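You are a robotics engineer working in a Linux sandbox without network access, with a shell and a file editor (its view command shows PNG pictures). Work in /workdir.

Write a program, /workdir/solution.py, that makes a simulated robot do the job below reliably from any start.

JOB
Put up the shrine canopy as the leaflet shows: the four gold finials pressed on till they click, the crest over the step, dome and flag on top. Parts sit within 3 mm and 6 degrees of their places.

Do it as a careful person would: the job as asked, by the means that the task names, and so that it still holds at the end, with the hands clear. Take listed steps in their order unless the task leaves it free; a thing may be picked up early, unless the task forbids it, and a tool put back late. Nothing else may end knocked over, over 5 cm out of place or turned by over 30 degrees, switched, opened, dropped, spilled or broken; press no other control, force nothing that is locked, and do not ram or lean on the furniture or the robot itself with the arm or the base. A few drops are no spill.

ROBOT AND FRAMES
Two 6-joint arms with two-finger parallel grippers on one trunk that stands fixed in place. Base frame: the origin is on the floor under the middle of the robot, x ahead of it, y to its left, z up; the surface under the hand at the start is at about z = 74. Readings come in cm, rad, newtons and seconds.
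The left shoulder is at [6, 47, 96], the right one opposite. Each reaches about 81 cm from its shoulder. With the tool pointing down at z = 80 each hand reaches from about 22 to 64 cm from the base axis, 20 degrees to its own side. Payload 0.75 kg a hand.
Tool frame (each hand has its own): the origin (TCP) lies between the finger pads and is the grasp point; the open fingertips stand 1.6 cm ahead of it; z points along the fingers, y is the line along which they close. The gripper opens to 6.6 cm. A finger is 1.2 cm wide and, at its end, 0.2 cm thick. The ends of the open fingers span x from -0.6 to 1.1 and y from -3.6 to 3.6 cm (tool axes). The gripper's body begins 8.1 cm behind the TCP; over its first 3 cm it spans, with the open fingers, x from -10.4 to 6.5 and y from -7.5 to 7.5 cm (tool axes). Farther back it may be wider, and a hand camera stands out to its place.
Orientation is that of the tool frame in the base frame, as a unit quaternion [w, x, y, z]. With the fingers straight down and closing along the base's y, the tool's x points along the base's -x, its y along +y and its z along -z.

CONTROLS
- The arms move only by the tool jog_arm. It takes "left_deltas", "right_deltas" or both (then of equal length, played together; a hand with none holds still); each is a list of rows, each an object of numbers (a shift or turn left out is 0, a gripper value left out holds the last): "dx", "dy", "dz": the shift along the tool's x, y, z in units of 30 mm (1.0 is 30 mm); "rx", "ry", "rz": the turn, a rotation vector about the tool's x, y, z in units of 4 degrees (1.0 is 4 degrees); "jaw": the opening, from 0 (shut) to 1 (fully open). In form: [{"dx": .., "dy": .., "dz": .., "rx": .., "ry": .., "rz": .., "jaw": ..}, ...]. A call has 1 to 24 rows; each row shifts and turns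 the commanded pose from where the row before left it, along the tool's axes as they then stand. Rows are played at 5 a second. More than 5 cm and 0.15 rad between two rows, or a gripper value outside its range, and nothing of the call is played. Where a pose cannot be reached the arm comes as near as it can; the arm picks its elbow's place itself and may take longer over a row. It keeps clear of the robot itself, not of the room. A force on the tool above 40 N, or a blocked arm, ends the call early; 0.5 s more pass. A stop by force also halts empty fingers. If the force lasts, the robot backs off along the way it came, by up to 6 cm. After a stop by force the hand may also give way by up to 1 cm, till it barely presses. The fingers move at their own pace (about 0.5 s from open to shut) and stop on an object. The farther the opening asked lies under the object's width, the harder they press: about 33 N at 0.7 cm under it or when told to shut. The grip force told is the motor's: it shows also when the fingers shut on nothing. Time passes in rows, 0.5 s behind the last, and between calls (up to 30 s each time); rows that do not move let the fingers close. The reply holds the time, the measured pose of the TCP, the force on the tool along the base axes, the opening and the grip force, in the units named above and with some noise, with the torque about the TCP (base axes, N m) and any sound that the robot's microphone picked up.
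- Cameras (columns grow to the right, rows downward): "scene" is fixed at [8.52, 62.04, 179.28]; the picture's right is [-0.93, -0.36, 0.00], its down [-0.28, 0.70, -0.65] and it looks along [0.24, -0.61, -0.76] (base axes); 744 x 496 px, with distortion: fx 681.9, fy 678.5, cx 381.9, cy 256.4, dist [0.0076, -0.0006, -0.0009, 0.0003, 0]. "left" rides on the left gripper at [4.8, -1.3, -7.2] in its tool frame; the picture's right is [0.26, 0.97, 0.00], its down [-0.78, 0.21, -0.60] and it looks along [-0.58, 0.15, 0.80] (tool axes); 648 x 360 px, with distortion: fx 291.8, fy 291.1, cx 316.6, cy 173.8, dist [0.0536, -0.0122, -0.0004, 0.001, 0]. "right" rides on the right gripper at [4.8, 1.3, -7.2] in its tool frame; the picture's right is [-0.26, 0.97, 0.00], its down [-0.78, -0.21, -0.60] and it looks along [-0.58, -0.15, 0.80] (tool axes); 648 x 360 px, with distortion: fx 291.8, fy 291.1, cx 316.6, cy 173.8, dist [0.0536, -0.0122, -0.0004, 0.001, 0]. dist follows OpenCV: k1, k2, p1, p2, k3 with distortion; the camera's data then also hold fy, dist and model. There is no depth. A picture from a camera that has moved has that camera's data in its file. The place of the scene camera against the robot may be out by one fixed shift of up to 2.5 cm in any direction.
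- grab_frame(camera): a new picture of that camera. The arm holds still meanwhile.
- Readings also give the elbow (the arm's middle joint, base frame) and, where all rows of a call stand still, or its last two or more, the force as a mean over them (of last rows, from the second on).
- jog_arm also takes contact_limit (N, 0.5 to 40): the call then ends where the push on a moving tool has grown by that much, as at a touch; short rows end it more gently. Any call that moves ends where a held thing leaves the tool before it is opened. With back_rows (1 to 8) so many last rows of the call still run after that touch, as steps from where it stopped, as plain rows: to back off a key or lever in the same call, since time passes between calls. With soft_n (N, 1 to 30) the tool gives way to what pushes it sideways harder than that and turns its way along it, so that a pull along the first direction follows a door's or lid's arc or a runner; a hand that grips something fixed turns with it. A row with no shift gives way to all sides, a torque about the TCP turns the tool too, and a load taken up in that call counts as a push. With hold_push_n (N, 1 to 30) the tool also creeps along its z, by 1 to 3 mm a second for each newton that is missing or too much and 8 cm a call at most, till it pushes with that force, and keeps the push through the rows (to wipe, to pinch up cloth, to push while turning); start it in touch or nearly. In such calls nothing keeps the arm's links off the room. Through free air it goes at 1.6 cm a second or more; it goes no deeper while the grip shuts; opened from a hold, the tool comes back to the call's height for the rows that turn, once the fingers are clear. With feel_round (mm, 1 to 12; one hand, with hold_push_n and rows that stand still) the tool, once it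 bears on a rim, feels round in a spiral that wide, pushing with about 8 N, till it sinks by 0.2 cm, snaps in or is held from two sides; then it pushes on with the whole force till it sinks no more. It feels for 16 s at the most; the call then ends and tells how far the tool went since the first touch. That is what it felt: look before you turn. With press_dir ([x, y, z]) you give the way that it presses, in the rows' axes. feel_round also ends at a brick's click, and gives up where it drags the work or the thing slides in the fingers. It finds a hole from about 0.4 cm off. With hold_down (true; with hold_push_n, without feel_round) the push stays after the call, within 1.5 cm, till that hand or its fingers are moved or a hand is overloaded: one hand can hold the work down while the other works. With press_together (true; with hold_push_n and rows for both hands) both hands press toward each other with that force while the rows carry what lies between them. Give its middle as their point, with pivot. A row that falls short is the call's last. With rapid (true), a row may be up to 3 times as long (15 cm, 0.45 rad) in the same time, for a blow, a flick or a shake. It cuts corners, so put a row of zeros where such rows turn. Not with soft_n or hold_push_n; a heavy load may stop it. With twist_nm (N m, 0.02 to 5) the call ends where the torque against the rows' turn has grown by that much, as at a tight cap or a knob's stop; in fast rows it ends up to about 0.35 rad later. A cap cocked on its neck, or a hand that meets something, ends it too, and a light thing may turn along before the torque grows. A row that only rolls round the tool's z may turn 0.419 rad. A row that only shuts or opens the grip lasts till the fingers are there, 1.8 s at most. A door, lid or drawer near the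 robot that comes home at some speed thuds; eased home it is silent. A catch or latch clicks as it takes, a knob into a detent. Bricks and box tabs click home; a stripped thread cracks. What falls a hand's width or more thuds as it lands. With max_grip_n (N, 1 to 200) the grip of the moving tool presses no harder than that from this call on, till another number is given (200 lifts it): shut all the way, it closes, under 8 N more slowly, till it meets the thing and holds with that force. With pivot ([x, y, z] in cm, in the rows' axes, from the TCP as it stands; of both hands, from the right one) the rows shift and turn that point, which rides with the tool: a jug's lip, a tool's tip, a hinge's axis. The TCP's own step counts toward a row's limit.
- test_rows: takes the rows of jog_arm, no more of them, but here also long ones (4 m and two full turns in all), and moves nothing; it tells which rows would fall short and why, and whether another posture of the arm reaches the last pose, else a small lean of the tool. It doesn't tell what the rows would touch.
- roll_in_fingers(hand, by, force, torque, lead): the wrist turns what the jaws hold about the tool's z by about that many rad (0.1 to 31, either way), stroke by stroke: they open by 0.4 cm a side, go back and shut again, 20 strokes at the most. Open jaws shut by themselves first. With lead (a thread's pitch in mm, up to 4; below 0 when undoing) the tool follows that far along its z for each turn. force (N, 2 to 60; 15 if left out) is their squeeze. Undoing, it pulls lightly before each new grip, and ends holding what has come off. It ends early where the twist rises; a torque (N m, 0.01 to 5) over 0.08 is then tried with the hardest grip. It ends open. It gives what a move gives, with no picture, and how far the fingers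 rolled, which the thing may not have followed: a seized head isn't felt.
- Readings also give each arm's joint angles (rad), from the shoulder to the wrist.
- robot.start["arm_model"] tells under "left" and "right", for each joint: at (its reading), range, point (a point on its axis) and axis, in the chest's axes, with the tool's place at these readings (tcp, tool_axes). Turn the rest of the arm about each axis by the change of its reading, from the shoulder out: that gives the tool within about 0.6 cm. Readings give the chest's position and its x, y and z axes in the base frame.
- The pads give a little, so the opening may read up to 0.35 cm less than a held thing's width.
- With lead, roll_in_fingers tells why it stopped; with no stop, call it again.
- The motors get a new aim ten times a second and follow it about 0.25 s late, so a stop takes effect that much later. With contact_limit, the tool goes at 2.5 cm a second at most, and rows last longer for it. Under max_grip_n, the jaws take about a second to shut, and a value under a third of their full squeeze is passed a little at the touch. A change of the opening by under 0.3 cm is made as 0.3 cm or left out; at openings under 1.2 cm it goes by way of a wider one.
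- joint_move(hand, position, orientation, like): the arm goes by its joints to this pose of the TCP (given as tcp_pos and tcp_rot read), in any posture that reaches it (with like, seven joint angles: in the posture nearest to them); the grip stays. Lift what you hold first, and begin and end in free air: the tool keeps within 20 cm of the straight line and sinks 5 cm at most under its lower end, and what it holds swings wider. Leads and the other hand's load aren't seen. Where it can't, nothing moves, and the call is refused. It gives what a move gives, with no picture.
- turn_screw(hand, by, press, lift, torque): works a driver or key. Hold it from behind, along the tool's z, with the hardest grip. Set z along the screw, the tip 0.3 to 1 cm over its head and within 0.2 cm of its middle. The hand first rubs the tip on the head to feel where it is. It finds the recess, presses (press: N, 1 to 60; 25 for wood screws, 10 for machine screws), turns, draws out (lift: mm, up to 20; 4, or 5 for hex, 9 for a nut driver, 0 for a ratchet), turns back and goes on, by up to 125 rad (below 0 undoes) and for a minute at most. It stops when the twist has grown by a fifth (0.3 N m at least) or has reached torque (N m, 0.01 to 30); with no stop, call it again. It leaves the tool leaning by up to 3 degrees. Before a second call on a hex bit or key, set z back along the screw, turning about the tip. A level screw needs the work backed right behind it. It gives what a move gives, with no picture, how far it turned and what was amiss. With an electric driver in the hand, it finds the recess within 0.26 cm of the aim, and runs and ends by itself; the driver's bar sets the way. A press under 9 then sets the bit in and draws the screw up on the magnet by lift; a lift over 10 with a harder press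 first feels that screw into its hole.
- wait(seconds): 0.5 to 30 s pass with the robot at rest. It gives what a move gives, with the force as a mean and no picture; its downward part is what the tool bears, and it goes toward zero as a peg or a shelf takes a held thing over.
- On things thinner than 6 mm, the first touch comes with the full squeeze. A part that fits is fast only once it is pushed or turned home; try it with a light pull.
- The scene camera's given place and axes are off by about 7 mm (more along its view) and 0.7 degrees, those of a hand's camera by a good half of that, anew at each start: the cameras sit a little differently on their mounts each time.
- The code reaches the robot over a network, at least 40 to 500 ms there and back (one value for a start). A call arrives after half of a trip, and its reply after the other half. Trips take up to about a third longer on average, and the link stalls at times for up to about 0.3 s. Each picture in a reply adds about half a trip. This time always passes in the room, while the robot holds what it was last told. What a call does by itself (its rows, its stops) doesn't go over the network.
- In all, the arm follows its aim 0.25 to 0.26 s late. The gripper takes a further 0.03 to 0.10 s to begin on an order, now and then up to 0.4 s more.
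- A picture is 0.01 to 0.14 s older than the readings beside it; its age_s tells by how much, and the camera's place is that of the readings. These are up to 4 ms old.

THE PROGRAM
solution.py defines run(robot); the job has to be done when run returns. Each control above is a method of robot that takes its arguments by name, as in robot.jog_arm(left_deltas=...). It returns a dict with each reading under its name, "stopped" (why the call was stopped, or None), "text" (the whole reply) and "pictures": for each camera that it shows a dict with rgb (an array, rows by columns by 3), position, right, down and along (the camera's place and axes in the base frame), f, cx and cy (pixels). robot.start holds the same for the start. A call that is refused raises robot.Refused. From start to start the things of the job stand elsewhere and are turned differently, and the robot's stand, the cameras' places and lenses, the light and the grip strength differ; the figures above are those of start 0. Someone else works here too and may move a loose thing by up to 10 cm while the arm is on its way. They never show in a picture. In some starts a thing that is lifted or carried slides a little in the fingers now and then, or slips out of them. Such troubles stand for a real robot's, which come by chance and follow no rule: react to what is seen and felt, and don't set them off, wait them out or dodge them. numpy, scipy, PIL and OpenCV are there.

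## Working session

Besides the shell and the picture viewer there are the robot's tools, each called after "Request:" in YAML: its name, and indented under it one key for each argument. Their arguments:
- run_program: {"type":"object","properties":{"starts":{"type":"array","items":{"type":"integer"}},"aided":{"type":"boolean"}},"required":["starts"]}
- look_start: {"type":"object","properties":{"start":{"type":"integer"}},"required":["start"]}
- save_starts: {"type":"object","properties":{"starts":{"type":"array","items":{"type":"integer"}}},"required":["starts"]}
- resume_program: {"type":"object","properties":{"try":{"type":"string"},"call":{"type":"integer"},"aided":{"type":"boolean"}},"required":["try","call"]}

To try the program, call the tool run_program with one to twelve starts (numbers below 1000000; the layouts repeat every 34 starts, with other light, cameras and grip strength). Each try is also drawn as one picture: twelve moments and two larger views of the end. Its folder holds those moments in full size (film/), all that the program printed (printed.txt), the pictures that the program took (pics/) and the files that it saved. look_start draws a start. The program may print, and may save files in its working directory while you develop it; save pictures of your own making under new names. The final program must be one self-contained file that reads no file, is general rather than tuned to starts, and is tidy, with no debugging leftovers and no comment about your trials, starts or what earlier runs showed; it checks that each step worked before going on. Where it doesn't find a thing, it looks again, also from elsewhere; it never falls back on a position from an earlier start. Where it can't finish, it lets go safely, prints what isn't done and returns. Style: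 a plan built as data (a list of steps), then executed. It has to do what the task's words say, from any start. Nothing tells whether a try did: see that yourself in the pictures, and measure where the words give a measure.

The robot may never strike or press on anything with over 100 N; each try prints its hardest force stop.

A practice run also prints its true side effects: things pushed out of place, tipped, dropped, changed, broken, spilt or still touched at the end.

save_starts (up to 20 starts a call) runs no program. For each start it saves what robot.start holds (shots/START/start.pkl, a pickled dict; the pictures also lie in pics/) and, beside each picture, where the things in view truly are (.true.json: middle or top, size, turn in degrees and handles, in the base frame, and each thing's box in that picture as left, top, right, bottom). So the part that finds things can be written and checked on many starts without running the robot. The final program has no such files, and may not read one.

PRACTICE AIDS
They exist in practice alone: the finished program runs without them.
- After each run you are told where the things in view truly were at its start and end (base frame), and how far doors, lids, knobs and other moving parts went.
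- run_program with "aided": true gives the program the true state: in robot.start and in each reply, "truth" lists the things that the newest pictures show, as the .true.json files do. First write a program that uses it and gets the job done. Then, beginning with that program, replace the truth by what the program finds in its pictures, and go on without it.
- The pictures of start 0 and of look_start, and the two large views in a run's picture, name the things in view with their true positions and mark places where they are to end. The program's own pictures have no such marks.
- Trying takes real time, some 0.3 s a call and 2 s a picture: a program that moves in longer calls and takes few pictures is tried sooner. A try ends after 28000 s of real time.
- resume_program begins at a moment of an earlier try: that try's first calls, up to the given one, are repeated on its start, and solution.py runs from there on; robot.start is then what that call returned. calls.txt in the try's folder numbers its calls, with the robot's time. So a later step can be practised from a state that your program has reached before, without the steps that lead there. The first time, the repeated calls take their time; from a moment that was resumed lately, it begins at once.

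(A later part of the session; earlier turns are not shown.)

View /workdir/runs/040_start120/film.png

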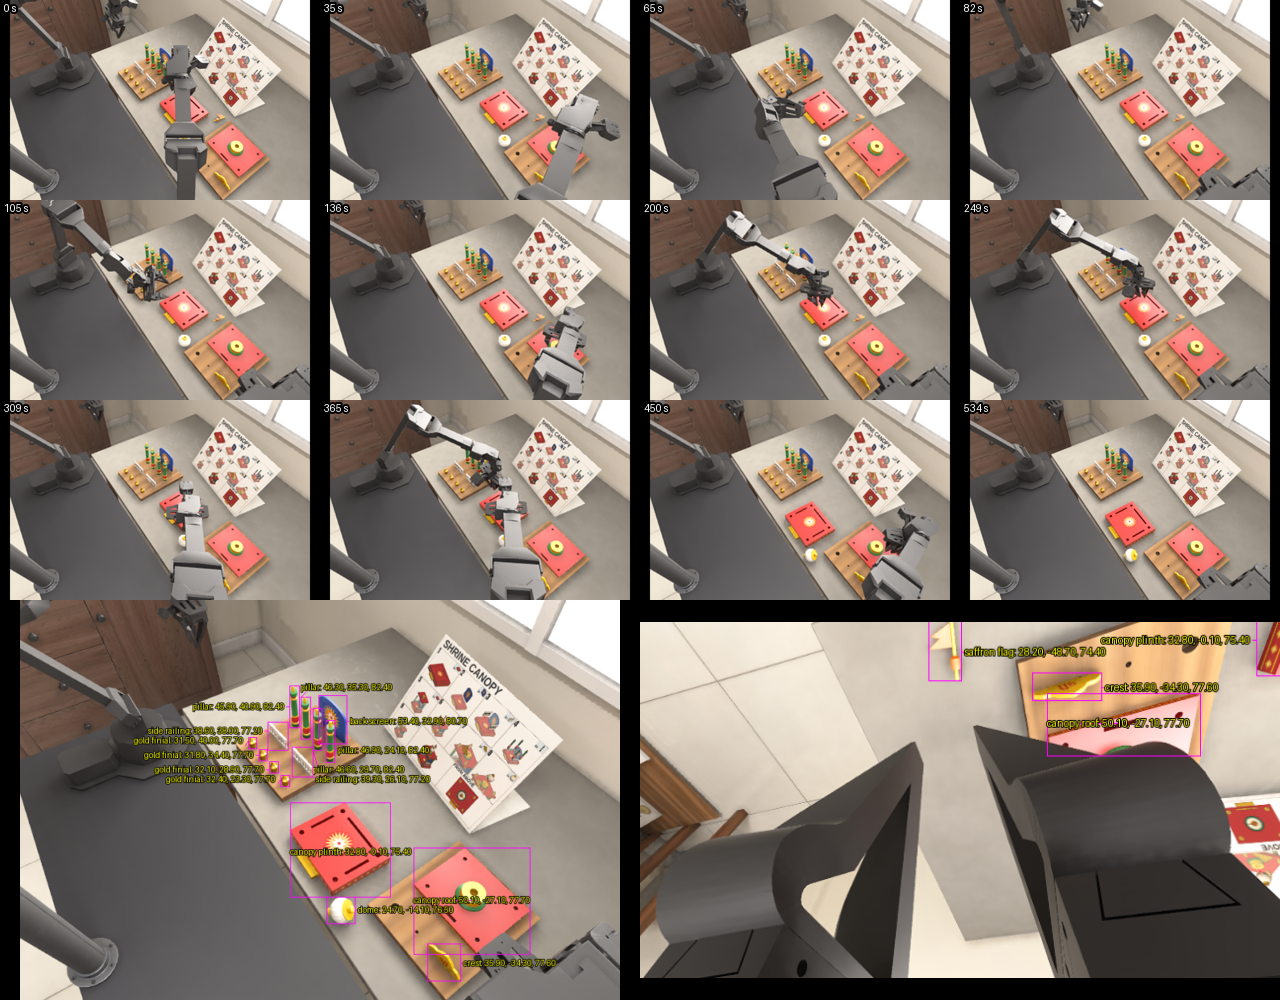

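```bash
cd /workdir && ls runs | tail -15 && wc -l src/*.py && cat runs/040_start138/log.txt | tail -150
```

```text
039_start129
039_start130
039_start131
040_start120
040_start132
040_start133
040_start134
040_start135
040_start136
040_start137
040_start138
040_start139
040_start140
040_start141
040_start142
    43 src/00_head.py
   119 src/10_maths.py
   193 src/20_shapes.py
   244 src/30_vision.py
   338 src/40_world.py
   125 src/45_finding.py
   130 src/50_room.py
   208 src/60_rig.py
   140 src/65_scout.py
   149 src/70_grasps.py
   322 src/80_handling.py
   148 src/85_seating.py
   316 src/90_job.py
    61 src/95_plan.py
  2536 total
 459       close 2.0 True [-0.12 -0.08 -0.15] [-13.2, 6.3, -1.3]
 463       close 0 True [-0.28  0.02 -0.32] [-4.9, 1.8, 0.1]
 475    tip [ 1.34 -1.31  2.76] rot [-0.25 -0.04 -0.18] [-0.4, 2.1, 2.9] 90/107 104/107 250/291 336/401 [([34.2, 7.7, 87.3], 0)]
 479    tip [-0.16 -0.01  1.11] rot [0.01 0.17 0.2 ] [1.5, -2.4, 5.4] 80/106 84/93 246/270 319/377 [([36.1, 7.8, 85.6], 1)]
 485    tip [-0.    0.04 -0.38] rot [-0.41  0.24  0.32] [-3.3, 3.7, 2.3] 75/99 87/93 264/299 319/380 [([36.1, 7.7, 84.1], 1)]
 488    tip [ 0.01 -0.03 -1.28] rot [-0.13 -0.03  0.01] [1.5, -3.4, 3.8] 77/103 92/99 252/299 321/379 [([36.0, 7.8, 83.2], 0)]
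 493    seated [-0.04 -0.07  0.08 -0.36 -0.17  0.  ] 80/95 96/106 [([36.0, 7.8, 83.2], 0)]
 493 == see that the screen is still upright t 708.2 cpu 128
 502    confirm screen True 94/99 [47.79  0.09 76.79] rel [ 0.    5.87  2.78 -0.77 -0.26  0.06]
 502 == roof t 724.4 cpu 133
 502 roof right 75 22.0 [ 0.17 -0.29  3.43]
 509       close 5.0 True [-0.   -0.04  0.12] [-11.4, -2.5, 2.8]
 512       close 2.0 True [ 0.19 -0.02 -0.03] [-1.3, 0.5, 3.6]
 516       close 0 True [ 0.13  0.04 -0.02] [-10.1, -3.0, 1.8]
 528    tip [-0.2  -0.09  2.56] rot [-0.31 -0.44  0.08] [-8.4, -12.3, -4.8] 128/168 124/139 0/0 137/164 [([41.8, 0.6, 95.1], 0)]
 531    tip [ 0.05 -0.2   0.43] rot [-0.42 -0.62  0.32] [14.3, 21.9, -0.8] 118/162 146/149 0/0 70/83 [([41.7, 0.3, 93.0], 1)]
 537    tip [ 0.12 -0.13 -0.96] rot [-1.87 -2.12  0.16] [-12.2, -18.2, -5.0] 106/153 119/128 8/10 42/49 [([41.9, 0.4, 91.6], 3)]
 540    tip [ 0.04 -0.05 -1.89] rot [-0.16 -0.16 -0.03] [13.6, 19.8, 1.2] 101/138 122/133 11/14 38/43 [([41.9, 0.3, 90.7], 0)]
 543    tip [-0.06 -0.04 -1.88] rot [-0.19 -0.15  0.11] [12.5, 17.1, 4.0] 91/135 112/123 12/17 35/38 [([41.9, 0.5, 90.7], 0)]
 546    tip [-0.05 -0.03 -1.9 ] rot [-0.2  -0.12  0.26] [11.3, 16.6, 4.1] 88/132 113/126 19/20 36/40 [([41.9, 0.4, 90.7], 0)]
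 549    tip [-0.02 -0.   -1.93] rot [-0.15 -0.09  0.04] [-1.0, -1.3, 0.0] 92/135 118/121 18/21 39/41 [([41.9, 0.4, 90.7], 0)]
 554    seated [-0.05  0.02  0.12 -0.23 -0.15  0.03] 111/154 158/166 [([42.0, 0.4, 90.7], 0)]
 554 == back right finial t 790.6 cpu 137
 554 finial left 295 45.0 [0.13 0.48 1.84]
 561       close 5.0 True [-0.15 -0.23 -0.17] [-19.5, 5.9, 3.1]
 562       close 2.0 True [-0.08 -0.    0.18] [19.3, -5.8, -6.2]
 566       close 0 True [-0.02  0.03 -0.11] [16.6, -5.8, -6.7]
 573 REFUSED joint_move it found no way there; nothing moved
 581    tip [-0.05  0.09  0.12] rot [2.17 0.1  0.09] [3.3, -2.9, -4.6] 28/37 44/57 5/7 53/73 [([47.8, -7.0, 92.9], 2)]
 584    tip [-0.12 -0.06  1.3 ] rot [0.1  0.26 0.14] [15.1, -14.8, -1.2] 28/36 56/69 9/9 77/85 [([47.8, -7.1, 94.0], 0)]
 589    tip [ 0.02 -0.12 -0.17] rot [-1.61  0.64 -0.12] [2.9, -3.4, 6.7] 29/35 48/64 3/3 51/64 [([48.0, -7.0, 92.5], 2)]
 592    tip [ 0.01 -0.06 -0.79] rot [-1.59  0.44 -0.11] [10.2, -11.9, 1.0] 25/31 54/59 8/8 48/57 [([47.8, -6.9, 91.9], 2)]
 593       press 13  [ 0.12  0.03 -0.01 -0.15  0.34 -0.01] [-9.0, 9.8, 12.4] 1.9 [([47.9, -7.0, 91.8], 0)]
 594 TEXT jog_arm heard: snap
 594       press 17 heard: snap [ 0.07  0.01  0.07 -0.15  0.3   0.08] [3.3, -3.5, 20.9] 1.9 [([47.9, -7.0, 91.7], 0)]
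 599    seated [ 0.06  0.03  0.01  0.15  0.09 -0.  ] 46/48 70/77 [([47.9, -7.0, 91.7], 0)]
 599 == press the back right finial home t 852.7 cpu 141
 599 == front right finial t 852.7 cpu 141
 599 finial left 190 30.0 [ 0.34 -0.09  1.96]
 608       close 5.0 True [ 0.18 -0.18 -0.13] [-6.3, 6.9, 2.7]
 610       close 2.0 True [-0.05 -0.11 -0.26] [4.0, -3.7, 2.6]
 612       close 0 True [-0.07 -0.09  0.03] [1.7, -3.4, 3.8]
 625    tip [0.05 0.1  2.51] rot [-0.69 -1.23 -0.24] [-0.5, -0.4, 3.9] 65/78 25/32 86/100 165/171 [([36.0, -7.1, 95.2], 2)]
 628    tip [0.02 0.18 1.27] rot [ 0.08 -0.01 -0.3 ] [9.4, -18.9, 1.0] 67/81 25/30 60/66 164/168 [([35.9, -7.1, 94.0], 0)]
 633    tip [-0.06  0.01 -0.5 ] rot [ 0.59  0.55 -0.48] [1.4, -4.4, 4.5] 65/77 24/25 35/49 163/168 [([36.1, -7.0, 92.2], 1)]
 636    tip [ 0.04 -0.04 -0.86] rot [-0.06  0.04 -0.06] [-5.5, 9.2, 0.7] 68/78 25/26 32/45 165/167 [([36.0, -6.9, 91.9], 0)]
 637       press 13  [-0.18 -0.06 -0.03  0.03 -0.25  0.06] [-4.0, 8.3, 13.0] 1.9 [([36.1, -7.1, 91.8], 0)]
 638       press 17  [ 0.03 -0.03 -0.12  0.02  0.11  0.09] [7.2, -12.6, 16.9] 1.9 [([36.0, -6.9, 91.8], 0)]
 639 TEXT jog_arm heard: snap
 639       press 21 heard: snap [-0.04 -0.01  0.02  0.02 -0.12  0.1 ] [-1.7, 3.1, 20.9] 1.9 [([36.1, -7.0, 91.7], 0)]
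 644    seated [-0.05 -0.    0.02 -0.29 -0.18  0.  ] 75/78 30/32 [([36.1, -6.9, 91.7], 0)]
 644 == press the front right finial home t 918.1 cpu 145
 644 == back left finial t 918.1 cpu 145
 644 finial left 52 15.0 [-0.13 -0.13  2.03]
 652       close 5.0 True [-0.17 -0.01  0.  ] [2.3, -2.5, 4.6]
 655       close 2.0 True [ 0.22 -0.01  0.  ] [0.6, -0.2, 1.8]
 659       close 0 True [ 0.1  -0.04 -0.11] [-8.8, 6.2, 3.2]
 672    tip [ 0.23 -0.06  2.94] rot [ 0.39 -0.52  0.02] [-8.6, 7.7, -2.3] 57/68 11/14 54/71 119/128 [([47.8, 7.6, 95.6], 0)]
 675    tip [0.07 0.02 1.18] rot [-0.05  0.03 -0.05] [2.9, -3.4, 5.4] 52/67 8/10 44/52 119/120 [([47.8, 7.8, 93.9], 0)]
 681    tip [ 0.04  0.   -0.48] rot [ 0.12  0.   -0.07] [4.2, -2.7, 5.4] 59/70 8/9 28/30 105/112 [([47.8, 7.8, 92.2], 0)]
 684    tip [ 0.06  0.03 -0.86] rot [ 0.13  0.15 -0.16] [3.0, -3.1, 5.6] 60/67 11/12 22/27 98/108 [([47.9, 7.8, 91.8], 0)]
 685       press 13  [-0.09  0.06 -0.08  0.04 -0.29 -0.05] [3.3, -1.9, 13.1] 1.93 [([47.9, 7.8, 91.8], 0)]
 686 TEXT jog_arm heard: snap
 686       press 17 heard: snap [ 0.03  0.04 -0.   -0.09  0.05  0.  ] [-5.6, 5.5, 16.6] 1.93 [([47.8, 7.9, 91.7], 0)]
 691    seated [-0.02  0.02  0.01  0.08 -0.22  0.  ] 56/59 40/41 [([47.8, 7.9, 91.7], 0)]
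 691 == press the back left finial home t 980.4 cpu 148
 691 == front left finial t 980.4 cpu 148
 691 finial left 85 0.0 [0.   0.   2.05]
 699       close 5.0 True [-0.09 -0.02  0.1 ] [11.3, -5.4, -3.1]
 700       close 2.0 True [-0.06 -0.03 -0.01] [3.2, -1.6, 4.3]
 702       close 0 True [ 0.02 -0.   -0.06] [4.2, -2.5, 4.5]
 714    tip [0.14 0.03 2.67] rot [-0.23 -0.05 -0.55] [0.4, -0.3, 3.2] 42/51 20/22 62/75 101/126 [([36.0, 7.6, 95.3], 0)]
 717    tip [0.05 0.1  1.37] rot [-0.03  0.01  0.13] [2.2, -3.4, 5.2] 41/50 23/24 68/69 101/128 [([36.1, 7.7, 94.0], 0)]
 723    tip [-0.03 -0.07 -0.68] rot [-0.2  -0.18 -0.06] [-3.9, 5.1, 0.8] 38/49 17/18 42/43 95/121 [([36.0, 7.8, 92.0], 1)]
 726    tip [ 0.02  0.04 -0.85] rot [ 0.   -0.07 -0.19] [3.9, -3.7, 8.2] 38/50 15/17 57/58 96/121 [([36.0, 7.8, 91.8], 0)]
 727 TEXT jog_arm heard: snap
 727       press 13 heard: snap [-0.1  -0.05 -0.04 -0.09 -0.23  0.21] [2.0, -1.5, 18.8] 1.9 [([36.1, 7.7, 91.7], 1)]
 732    seated [ 0.04  0.03  0.02 -0.25  0.09  0.  ] 36/45 45/53 [([36.1, 7.7, 91.7], 0)]
 732 == press the front left finial home t 1033.6 cpu 151
 732 == crest t 1033.6 cpu 151
 732 crest right 10 15.0 [ 0.1  -0.    2.29]
 739       close 5.0 True [-0.01 -0.05  0.13] [11.7, 0.0, -3.3]
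 740       close 2.0 True [0.07 0.05 0.02] [2.5, -1.4, 5.9]
 742       close 0 True [-0.07 -0.06 -0.09] [-1.7, -1.2, 4.8]
 755    tip [-0.01  0.1   3.03] rot [-0.01  7.79 -0.26] [-5.1, -6.0, 0.3] 28/30 32/34 155/198 202/221 [([35.2, 0.1, 95.8], 7)]
 758    tip [-0.4  -0.03  1.35] rot [-0.03  8.95  0.24] [1.4, 2.8, 5.6] 27/30 40/42 127/172 190/199 [([35.1, 0.4, 94.2], 8)]
 763    tip [-0.35 -0.06 -0.48] rot [-0.32  8.83  0.57] [1.6, 3.3, 5.9] 21/22 33/34 71/113 148/166 [([35.1, 0.4, 92.3], 8)]
 766    tip [-0.28 -0.05 -0.59] rot [-0.54  9.34  0.48] [8.9, 13.5, 10.1] 19/22 31/36 74/116 170/180 [([35.1, 0.3, 92.2], 9)]
 769    tip [-0.26 -0.06 -0.6 ] rot [-0.44  9.35  0.32] [9.5, 14.3, 10.4] 20/23 28/33 70/110 170/184 [([35.1, 0.0, 92.3], 9)]
 772    tip [-0.08 -0.08 -0.67] rot [-0.5   7.17  0.01] [8.9, 15.4, 8.6] 21/22 29/32 60/104 161/173 [([35.0, -0.3, 92.1], 7)]
 775    tip [ 0.06 -0.07 -0.65] rot [ 0.19 -0.13 -0.08] [-10.7, -13.3, -3.6] 22/22 28/29 48/85 158/169 [([35.0, -0.1, 91.9], 1)]
 778    tip [ 0.08  0.01 -0.86] rot [ 0.39 -0.06  0.25] [2.0, 3.8, 6.2] 22/22 29/31 59/95 160/171 [([35.1, 0.1, 91.7], 1)]
 781    tip [ 0.1   0.01 -0.93] rot [-0.05  0.35  0.23] [-4.3, -5.9, 3.6] 23/23 28/29 58/92 165/170 [([35.1, 0.2, 91.7], 1)]
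 796    confirm crest True 49/50 [35.1  -0.08 90.06] rel [ 0.09 -6.77  0.99 -0.22  0.08  0.1 ]
 796    seated [ 0.09  0.03 -0.01 -0.22  0.08  0.1 ] 49/50 [([35.1, 0.2, 91.6], 0)]
 796 == dome t 1119.4 cpu 165
 796 dome right 549 120.0 [0.   0.35 1.4 ]
 801       close 5.0 True [-0.   -0.16 -0.01] [8.0, 8.5, -4.9]
 802       close 2.0 True [0.09 0.01 0.08] [2.7, 2.6, 6.0]
 806       close 0 True [-0.02  0.08 -0.05] [-8.1, -6.4, 4.9]
 825       close 5.0 True [-0.56  0.06  0.2 ] [10.0, -8.7, 1.2]
 827       close 2.0 True [-0.01  0.01 -0.03] [-12.3, 11.7, -3.2]
 830       close 0 True [-0.07 -0.04 -0.01] [-14.4, 13.6, -4.2]
 835    hand_over right dome True 85/107 67/80
 840 REFUSED joint_move it found no way there; nothing moved
 849    tip [-0.09 -0.03  2.99] rot [0.55 0.24 0.35] [8.3, -9.4, 1.2] 66/76 47/82 15/15 236/289 [([41.7, 0.3, 98.5], 1)]
 852    tip [ 0.07 -0.    1.5 ] rot [ 0.08 -0.28  0.17] [1.7, -2.6, 4.9] 70/78 47/79 36/37 232/290 [([41.9, 0.2, 97.0], 0)]
 857    tip [ 0.04 -0.03 -0.43] rot [ 0.12 -0.32  0.23] [2.4, -3.2, 4.4] 70/76 34/66 89/95 248/301 [([41.8, 0.3, 95.0], 0)]
 860    tip [ 0.09 -0.03 -1.2 ] rot [ 0.09 -0.86  0.18] [-6.6, 6.6, 2.4] 67/75 37/56 118/127 248/310 [([41.9, 0.2, 94.3], 0)]
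 865    seated [ 0.03  0.03  0.02  0.22 -0.62 -0.  ] 77/81 31/58 [([41.9, 0.3, 94.3], 0)]
 865 == flag t 1216.3 cpu 170
 865 flag right 719 105.0 [0.   1.35 0.59]
 873       close 5.0 True [-0.01 -0.23 -0.01] [-5.9, 2.5, 2.3]
 874       close 2.0 True [ 0.07 -0.06  0.05] [4.3, -0.6, 4.2]
 876       close 0 True [ 0.08 -0.04  0.01] [4.0, -1.9, 4.2]
 878 TEXT jog_arm stopped in row 4 (right hand): the held thing left the tool; the commanded pose is now the measured one
 878 !! TROUBLE stopped in row 4 (right hand): the held thing left the tool; the commanded pose is now the measured one | fit bring fetch take new pick lift new glide play call
 888    confirm flag True 86/86 [ 47.9  -55.45  74.77] rel None
 888 flag right 726 105.0 [-0.35  1.31  0.59]
 892       close 5.0 True [-0.18 -0.06  0.09] [-12.8, 1.9, 1.8]
 893       close 2.0 True [-0.07  0.06 -0.01] [4.2, -0.4, 4.4]
 895       close 0 True [-0.04  0.02  0.06] [3.7, 0.1, 4.4]
 913       close 5.0 True [0.07 0.09 0.05] [1.0, -0.8, -4.8]
 915       close 2.0 True [0.06 0.07 0.01] [-13.3, 12.3, -3.2]
 918       close 0 True [-0.08 -0.02  0.01] [-16.1, 12.9, -3.6]
 923    hand_over right flag True 61/66 38/53
 926 REFUSED joint_move it found no way there; nothing moved
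 928 REFUSED joint_move it found no way there; nothing moved
 937    tip [0.69 0.11 3.73] rot [-2.01  3.07 -0.61] [0.6, -3.0, -3.8] 42/53 59/67 0/0 10/13 [([42.1, -1.9, 104.5], 3)]
 937 !! TROUBLE the left arm cannot follow a straight line there | fit bring new seat run enter glide new glide
 948    tip [0.63 0.1  4.17] rot [-1.68  2.86 -2.  ] [3.0, -2.1, -1.3] 40/52 50/62 0/0 7/10 [([42.1, -1.8, 105.0], 3)]
 948 !! TROUBLE the left arm cannot follow a straight line there | fit bring new seat run enter glide new glide
 958    tip [0.54 0.31 4.37] rot [-2.19  2.32 -0.24] [4.7, -3.9, 2.5] 41/52 45/49 0/0 56/62 [([42.4, -1.7, 105.2], 3)]
 958 !! TROUBLE the left arm cannot follow a straight line there | fit bring new seat run enter glide new glide
 967    tip [0.52 0.36 4.43] rot [-2.12  2.15  0.03] [5.6, -5.5, 4.2] 41/52 45/48 0/0 53/61 [([42.4, -1.7, 105.2], 3)]
 970    tip [0.52 0.33 4.45] rot [-2.35  2.03  0.1 ] [5.1, -3.9, 1.1] 46/53 46/51 0/0 55/63 [([42.4, -1.7, 105.3], 3)]
 976    tip [0.24 0.27 2.38] rot [-5.07  4.22  0.72] [9.8, -8.7, 10.0] 42/52 38/42 0/0 66/69 [([42.5, -1.6, 103.1], 6)]
 977 !! TROUBLE the left arm cannot follow a straight line there | fit bring new seat run enter glide new glide
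 987    tip [0.75 0.33 3.27] rot [-3.05  3.45  0.35] [1.6, -0.5, -3.7] 45/52 57/67 0/0 16/23 [([42.4, -2.0, 104.0], 4)]
 987 !! TROUBLE the left arm cannot follow a straight line there | fit bring new seat run enter glide new glide
 997    tip [0.77 0.32 3.64] rot [-2.69  2.59  1.17] [2.2, -2.1, -1.9] 44/52 57/64 0/0 52/71 [([42.4, -2.0, 104.4], 4)]
 997 !! TROUBLE the left arm cannot follow a straight line there | fit bring new seat run enter glide new glide
1006    tip [0.76 0.31 3.86] rot [-2.49  2.47  1.79] [2.8, -2.8, -0.5] 40/51 58/63 0/0 53/72 [([42.4, -2.0, 104.7], 4)]
1006 !! TROUBLE the left arm cannot follow a straight line there | fit bring new seat run enter glide new glide
1006    set_down left
1009 TEXT joint_move stopped (left hand): the force on the tool passed its limit at 40 N (the readings are from after the stop); the commanded pose is now the measured one
1009    set_down left
1010 TEXT joint_move stopped (left hand): the force on the tool passed its limit at 40 N (the readings are from after the stop); the commanded pose is now the measured one
1011 TEXT joint_move stopped (left hand): the force on the tool passed its limit at 40 N (the readings are from after the stop); the commanded pose is now the measured one
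1011 END t 1436.7 cpu 189
```

```bash
cd /workdir && cat src/00_head.py src/50_room.py src/60_rig.py
```

```text
"""Put up the shrine canopy with two arms and their hand cameras.

The program keeps a model of the table: every part as a few convex pieces, and a
Kalman filter over their poses and the errors of both arms, fed by the edges in each
picture. Grasps, hand-overs and paths are planned in that model. The job itself is the
list PLAN at the end of the file. Lengths are in cm, angles in rad unless noted.
"""
from collections import Counter
from contextlib import suppress
from dataclasses import dataclass
from functools import cache
from itertools import product

import cv2
import numpy as np
from numpy.linalg import inv, norm
from scipy.sparse.csgraph import dijkstra
from scipy.spatial.transform import Rotation

cv2.setNumThreads(1)
RNG = np.random.default_rng(0)
DEG = np.pi / 180
TABLE = 74.0
HANDS = ("left", "right")
OTHER = {"left": "right", "right": "left"}


class Trouble(Exception):
    """A step did not go as planned; it may be tried again."""


class NoWay(Trouble):
    """No grasp or path was found."""


class Astray(Trouble):
    """A thing is not where the model has it."""

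    def __init__(self, thing):
        super().__init__(f"the {thing.name} is not where it was")
        self.thing = thing


# ---------------------------------------------------------------- free room and paths

def fill(piece, radius, across, deep, layers):
    """Balls along the faces of a four-sided piece, in layers given as shares of its height."""
    balls = []
    for share in layers:
        low, _, high, _ = piece.lower + share * (piece.upper - piece.lower)
        size = min(radius, 0.55 * (high - low)[:2].min() + 0.05)
        inset = np.minimum(0.85 * size, (high - low) / 2)
        balls += [[*(low + inset + (high - low - 2 * inset) * (x, y, 0)), size]
                  for x, y in product(np.linspace(0, 1, across), np.linspace(0, 1, deep))]
    return np.array(balls)


FINGER_BALLS = np.vstack([fill(FINGER[0], 1.4, 3, 1, (0.03, 0.14, 0.27, 0.44, 0.65, 0.9)),
                          fill(FINGER[1], 1.4, 3, 1, (0.45,))])
PALM_BALLS = np.vstack([fill(piece, *grid) for piece, grid in zip(PALM.pieces, (
    (0.7, 4, 7, (0.24, 0.76)), (1.5, 3, 2, (0.25, 0.75)), (2.5, 2, 2, (0.1, 0.35, 0.6, 0.85)), (1.4, 2, 2, (0.5,))))])
ARM_BALLS = np.array([(0, 0, -z, 3.4) for z in range(2, 32, 5)], float)
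# With the elbow straighter than this, the joints' friction reads as a large force on the tool.
STRETCHED = 0.8


def carried(balls, pose):
    centres = apply(pose, balls[:, :3])
    return np.concatenate([centres, np.broadcast_to(balls[:, 3:], centres.shape[:-1] + (1,))], -1)


def hand_balls(gaps):
    """Balls that fill the palm, and the fingers at one or more openings."""
    finger = np.vstack([FINGER_BALLS + (0, gap / 2, 0, 0) for gap in np.atleast_1d(gaps)])
    return np.vstack([finger, finger * (1, -1, 1, 1), PALM_BALLS])


def shape_balls(shape):
    cells = np.round(shape.points / max(1.0, shape.radius / 6)).astype(int)
    points = shape.points[np.unique(cells, axis=0, return_index=True)[1]]
    return np.c_[points, np.full(len(points), 0.3)]


def spare_turn(joints):
    return np.minimum(joints - JOINT_LOW, JOINT_HIGH - joints).min(-1)


def solve(hand, tools, near=None):
    """Joint angles for tool poses, and how awkward they are or how far from a posture (infinite if out of reach)."""
    options, costs = [], []
    for flip in (False, True):
        joints, reach = inverse(hand, tools, flip)
        spare = spare_turn(joints)
        if near is None:
            within = (reach > 0.9) & (spare > 0.07)
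            roll, nod, spin = np.moveaxis(joints[..., 3:], -1, 0)
            cost = (0.25 * roll ** 2 + 6 * np.maximum(0, 0.5 - np.abs(nod)) + 0.05 * spin ** 2
                    + 0.05 * np.maximum(0, 7 - reach) ** 2 + 5 * np.maximum(0, 0.25 - spare))
        else:
            within, cost = (reach > 0.2) & (spare > 0), np.abs(joints - near).sum(-1)
        options.append(joints)
        costs.append(np.where(within, cost, np.inf))
    return np.where((costs[0] <= costs[1])[..., None], *options), np.minimum(*costs)


def strain(hand, tools):
    """The risk that tool poses turn out to be beyond the arm's reach or a joint's range."""
    reach, spare = inverse(hand, tools)[1], spare_turn(solve(hand, tools)[0])
    return 2.5 * np.maximum(0, 2.5 - reach) + 40 * np.maximum(0, 0.17 - spare)


class Room:
    """The free room for one arm, with what it holds, among the table and some shapes."""

    def __init__(self, hand, placed, gaps, load=()):
        self.hand, self.scene = hand, Scene(placed, hulls=True)
        self.balls = np.vstack([hand_balls(gaps)] + [carried(shape_balls(shape), pose) for shape, pose in load])

    def at(self, joints, limit=2.5):
        frames = links(self.hand, joints)
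        balls = np.concatenate([carried(self.balls, frames[-1]), carried(ARM_BALLS, frames[3])], -2)
        return np.minimum(self.scene.room(balls, limit), (balls[..., 2] - balls[..., 3]).min(-1) - TABLE + 0.25)

    def passes(self, start, goal, margin, ends):
        """Whether the joint-linear move keeps a margin; it may be less close to tight ends."""
        count = int(np.abs(goal - start) @ (45, 45, 35, 15, 22, 10) / 1.6) + 2
        joints = start + np.linspace(0, 1, count)[:, None] * (goal - start)
        need = np.full(count, margin)
        for end, room in ends:
            need = np.minimum(need, room - 0.15 + 0.15 * np.abs(joints - end) @ (15, 15, 12, 5, 7, 3))
        coarse_then_fine = [part for part in (slice(2, None, 5), slice(None)) if len(joints[part])]
        return all((self.at(joints[part]) >= need[part]).all() for part in coarse_then_fine)

    def path(self, start, goal):
        """Postures, up to the goal, between which joint-linear moves are free."""
        ends = list(zip((start, goal), self.at(np.array([start, goal]))))
        lifts = shift([(0, 0, 5), (0, 0, 10), (0, 0, 16)])
        around = shift([step for step in product((-5, 0, 5), (-5, 0, 5), (1.5, 6)) if any(step[:2])])
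        nearby = []
        for end, room in ends:
            tool = forward(self.hand, end)
            inward = shift(unit(SHOULDER[self.hand] - tool[:3, 3]) * (7, 7, 0))
            tools = [lifts @ tool, lifts @ inward @ tool, lifts @ tool @ shift(0, 0, -7)]
            if room < 2:
                tools.append(around @ tool)
            joints, apart = solve(self.hand, np.concatenate(tools), end)
            nearby.append(joints[apart < 2.5])
        middle = start + RNG.uniform(0, 1, (40, 1)) * (goal - start)
        middle += RNG.normal((0, -0.4, -0.1, 0, 0, 0), (0.3, 0.3, 0.3, 0.3, 0.4, 0.5), (40, 6))
        vias = np.clip(np.vstack(nearby + [middle]), JOINT_LOW + 0.05, JOINT_HIGH - 0.05)
        vias = vias[vias[:, 2] > min(STRETCHED, start[2], goal[2]) - 0.02]
        nodes = np.vstack([start, goal, vias[self.at(vias) > 1.0]])
        for margin in (1.8, 0.8):
            lengths = np.abs(nodes[:, None] - nodes) @ (3, 3, 2, 1, 1, 0.5) + 0.5
            free = set()
            for _ in range(150):
                graph = np.where(np.isfinite(lengths), lengths, 0)
                distance, before = dijkstra(graph, indices=1, return_predecessors=True)
                if np.isinf(distance[0]):
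                    break
                route = [0]
                while route[-1] != 1:
                    route.append(before[route[-1]])
                for a, b in zip(route, route[1:]):
                    if (a, b) not in free and not self.passes(nodes[a], nodes[b], margin, ends):
                        lengths[a, b] = lengths[b, a] = np.inf
                        break
                    free.add((a, b))
                else:
                    return nodes[route[1:]]
        raise NoWay(f"no free way for the {self.hand} arm")


# ---------------------------------------------------------------- moving the arms

DOWN = np.diag([-1.0, 1.0, -1.0, 1.0])
HOME = {hand: inverse(hand, shift(SHOULDER[hand] + (20, 0, 12)) @ DOWN)[0] for hand in HANDS}
ARM_BASE = Shape(box(-16, 9, -11, 11, -24, -13, ROBOT, "blank") + box(-6, 6, -6, 6, -13, 6, ROBOT, "blank"))
TRUNK = Shape(box(0, 16.5, -47, 47, TABLE, 89.5, ROBOT, "blank"))
BASES = [(ARM_BASE, shift(SHOULDER[hand])) for hand in HANDS] + [(TRUNK, np.eye(4))]
# The joint that carries each mass, the place of the mass in that joint's frame, and the mass in kg.
MASSES = ((1, 0.55 * UPPER_ARM, 0.8), (2, (0, 0, 12), 0.35), (3, (0, 0, -5), 0.45), (5, (0, 0, 8), 0.8))
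COMPLIANCE = np.array([3.6, 3.8, 2.2, 10, 7, 20]) / 1000  # rad per N m
FULL_GAP = 6.6


def friction_band(hand, joints):
    """Middle and half width of the band, beyond its aim, in which each joint comes to rest."""
    frames, torque = links(hand, joints), np.zeros(6)
    for link, centre, mass in MASSES:
        point = apply(frames[link], [centre])[0]
        for k in range(link + 1):
            torque[k] += np.cross(point - frames[k][:3, 3], (0, 0, -0.0981 * mass)) @ frames[k][:3, JOINT_AXES[k]]
    torque *= MIRROR[hand]
    middle = np.array([0, 2.5, 0, 0, 0, 0]) + torque * (0, 2.9, 1.5, 10, 9, 0)
    half = np.array([2.1, 8.6, 6.0, 2.5, 3.5, 2.0]) + np.abs(torque) * (0, 1.5, 0, 0, 0, 0)
    return middle / 1000, half / 1000


def wind_up(hand, joints, push):
    """How far the aim has to lie beyond each joint for the tool to push straight down with a force."""
    force = -push * forward(hand, joints)[2, :3]
    return COMPLIANCE * (force @ jacobian(hand, joints)[:3]) / 100


def rows_between(start, goal):
    """Rows for jog_arm, none of them longer than one of its units."""
    units = np.repeat([3.0, 4 * DEG], 3)
    count = int(norm(to_twist(inv(start) @ goal) / units)) + 1
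    poses = [between(start, goal, k / count) for k in range(count + 1)]
    return [dict(zip(("dx", "dy", "dz", "rx", "ry", "rz"), (to_twist(inv(a) @ b) / units).tolist()))
            for a, b in zip(poses, poses[1:])]


class Rig:
    """The robot's controls, in terms of true poses in the model."""

    def __init__(self, robot):
        self.robot, self.world = robot, World(robot.start)
        self.aim, self.reply = dict(self.world.joints), robot.start
        self.backdrop, self.snaps = shift(52, 0, TABLE), 0
        self.view, self.sights, self.vouched = None, [], None

    def call(self, control, **arguments):
        try:
            reply = getattr(self.robot, control)(**arguments)
        except self.robot.Refused as refusal:
            raise NoWay(f"{control} was refused: {refusal}") from None
        self.world.read(reply)
        self.reply = reply
        self.snaps += "snap" in str(reply.get("heard"))
        if reply["stopped"] or "out of reach" in reply["text"]:
            self.aim = dict(self.world.joints)
            raise Trouble(reply["stopped"] or "an arm fell short of its aim")

    def posture(self, hand):
        return self.world.joints[hand] + self.world.errors[hand][0]

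    def held(self, hand):
        return next((thing for thing in self.world.things if thing.parent == hand), None)

    def obstacles(self, without):
        """All that is in the way but the arms and some things."""
        world = self.world
        return (world.placed([t for t in world.things if t not in without]) + BASES + [(BACKDROP, self.backdrop)]
                + world.ghosts() + [(UNKNOWN, np.eye(4))] * world.blind())

    def room(self, hand, more=()):
        world, back = self.world, inv(self.world.tool(hand))
        load = [(shape, back @ pose) for shape, pose in world.placed(world.family(hand))]
        placed = self.obstacles(world.family(hand)) + world.robot_shapes(OTHER[hand]) + list(more)
        return Room(hand, placed, world.gap[hand], load)

    def aims(self, hand, postures):
        """Aims that lead through true postures, each after one that takes up the joints' slack."""
        aims, before, aim = [], self.world.joints[hand], self.aim[hand]
        for joints in np.asarray(postures) - self.world.errors[hand][0]:
            middle, half = friction_band(hand, joints)
            way = np.clip((joints - before) / 0.004, -1, 1)
            lead = way * half - middle + (1 - np.abs(way)) * np.clip(aim - before + middle, -half, half)
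            aims.append((before + lead, joints + lead))
            before, aim = joints, joints + lead
        return aims

    def swing(self, hand, aim):
        """Move by the joints. A move that is refused is made in halves, and at last by jogging."""
        tool = forward(hand, aim)
        try:
            self.call("joint_move", hand=hand, position=tool[:3, 3].tolist(), like=np.insert(aim, 2, 0).tolist(),
                      orientation=np.roll(Rotation.from_matrix(tool[:3, :3]).as_quat(), 1).tolist())
            self.aim[hand] = aim
        except NoWay:
            if np.abs(aim - self.aim[hand]).max() < 0.2:
                self.play(hand, [aim])
            else:
                self.swing(hand, (self.aim[hand] + aim) / 2)
                self.swing(hand, aim)

    def travel(self, hand, goal):
        """Go to a posture on a free path."""
        for posture in self.room(hand).path(self.posture(hand), goal):
            start = self.posture(hand)
            tools = forward(hand, np.array([start, (start + posture) / 2, posture]))[:, :3, 3]
            bulge = tools[1] - (tools[0] + tools[2]) / 2
            parts = 1 + int(max(norm(bulge) / 9, -bulge[2] / 2.5))
            for part in range(1, parts + 1):
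                self.swing(hand, self.aims(hand, [start + (posture - start) * part / parts])[0][1])
        self.rest()

    def park(self, hand):
        if np.abs(self.posture(hand) - HOME[hand]).max() > 0.15:
            self.travel(hand, HOME[hand])

    def rest(self):
        self.call("wait", seconds=0.5)

    def play(self, hand, aims, pause=1):
        """Jog through aims, and let the arm come to rest."""
        tools = forward(hand, np.array([self.aim[hand], *aims]))
        rows = [row for a, b in zip(tools, tools[1:]) for row in rows_between(a, b)] + [{}] * pause
        for first in range(0, len(rows), 24):
            self.call("jog_arm", **{f"{hand}_deltas": rows[first:first + 24]})
        self.aim[hand] = aims[-1]

    def relax(self, hand):
        """Take all push off the tool, and leave it where it is."""
        joints = self.world.joints[hand]
        self.play(hand, [joints - friction_band(hand, joints)[0]])

    def glide(self, hand, goal, step=1.0, pivot=(0, 0, 0), push=0):
        """Take the tool straight to a pose nearby, and push down there; a turn is about a point in its frame."""
        now, lever = self.world.tool(hand), shift(pivot)
        twist = to_twist(inv(now @ lever) @ goal @ lever)
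        count = int(max(norm(twist[:3]), norm(twist[3:]) * 20) / step) + 1
        model = inv(now) @ forward(hand, self.posture(hand))
        postures = [self.posture(hand)]
        for share in np.arange(1, count + 1) / count:
            joints, apart = solve(hand, now @ lever @ from_twist(share * twist) @ inv(lever) @ model, postures[-1])
            if apart > 1.2:
                raise Trouble(f"the {hand} arm cannot follow a straight line there")
            postures.append(joints)
        pairs = self.aims(hand, postures[1:])
        forces = np.linspace(0, push, 1 + (push + 2) // 3)[1:]
        ramp = [pairs[-1][1] + wind_up(hand, postures[-1], force) for force in forces]
        self.play(hand, [pairs[0][0]] + [aim for _, aim in pairs] + ramp, 4 if push else 1)

    def push_on(self, hand):
        return self.reply[f"{hand}_contact_force"][2]

    def press(self, hand, goal, pushes):
        """Push down at a pose, harder each time, until a snap is heard; tell whether one was."""
        before = self.snaps
        with suppress(Trouble):
            for push in pushes:
                self.glide(hand, goal, push=push)
                if self.snaps > before or self.push_on(hand) > 29 or self.world.tool(hand)[2, 3] < goal[2, 3] - 0.6:
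                    break
        self.relax(hand)
        return self.snaps > before

    def nudge(self, hand, step):
        """Shift the aim without turning it, which disturbs the arm least."""
        count = int(norm(step) / 0.4) + 1
        tools = shift(np.outer(np.arange(1, count + 1) / count, step)) @ forward(hand, self.aim[hand])
        aims, apart = solve(hand, tools, self.aim[hand])
        if apart.max() > 1.2:
            raise Trouble(f"the {hand} arm cannot reach on")
        self.play(hand, aims)

    def jaws(self, hand, gap):
        """Open or shut the fingers; after a stop on the way they are told again."""
        rows = {f"{hand}_deltas": [{"jaw": float(np.clip(gap / FULL_GAP, 0, 1))}, {}]}
        try:
            self.call("jog_arm", **rows)
        except Trouble:
            self.call("jog_arm", **rows)

    def look(self, *hands):
        """Take pictures and fit the model to them."""
        world, self.sights = self.world, []
        for hand in hands:
            self.view = View(hand, world.lens[hand], self.robot.grab_frame(camera=hand)["pictures"][hand]["rgb"])
            seen = world.update(self.view)
            for part in filter(None, map(self.held, HANDS)):
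                seen.update(follow_in_grip(world, self.view, part, *world.tally(seen, part)))
            self.sights.append(seen)

    def shows(self, thing, enough=0.45):
        """Whether the fullest view of the last look bears out the thing's pose; None if it doesn't tell."""
        matched, expected = max((self.world.tally(seen, thing) for seen in self.sights), key=lambda tally: tally[1])
        if expected < 14 or 0.3 <= matched / expected <= enough:
            return None
        return bool(matched > enough * expected)

    def insist(self, *things):
        """Raise if the last look speaks against a thing, unless other views have just vouched for it."""
        for thing in things:
            if thing is not self.vouched and self.shows(thing) is False:
                raise Astray(thing)
```

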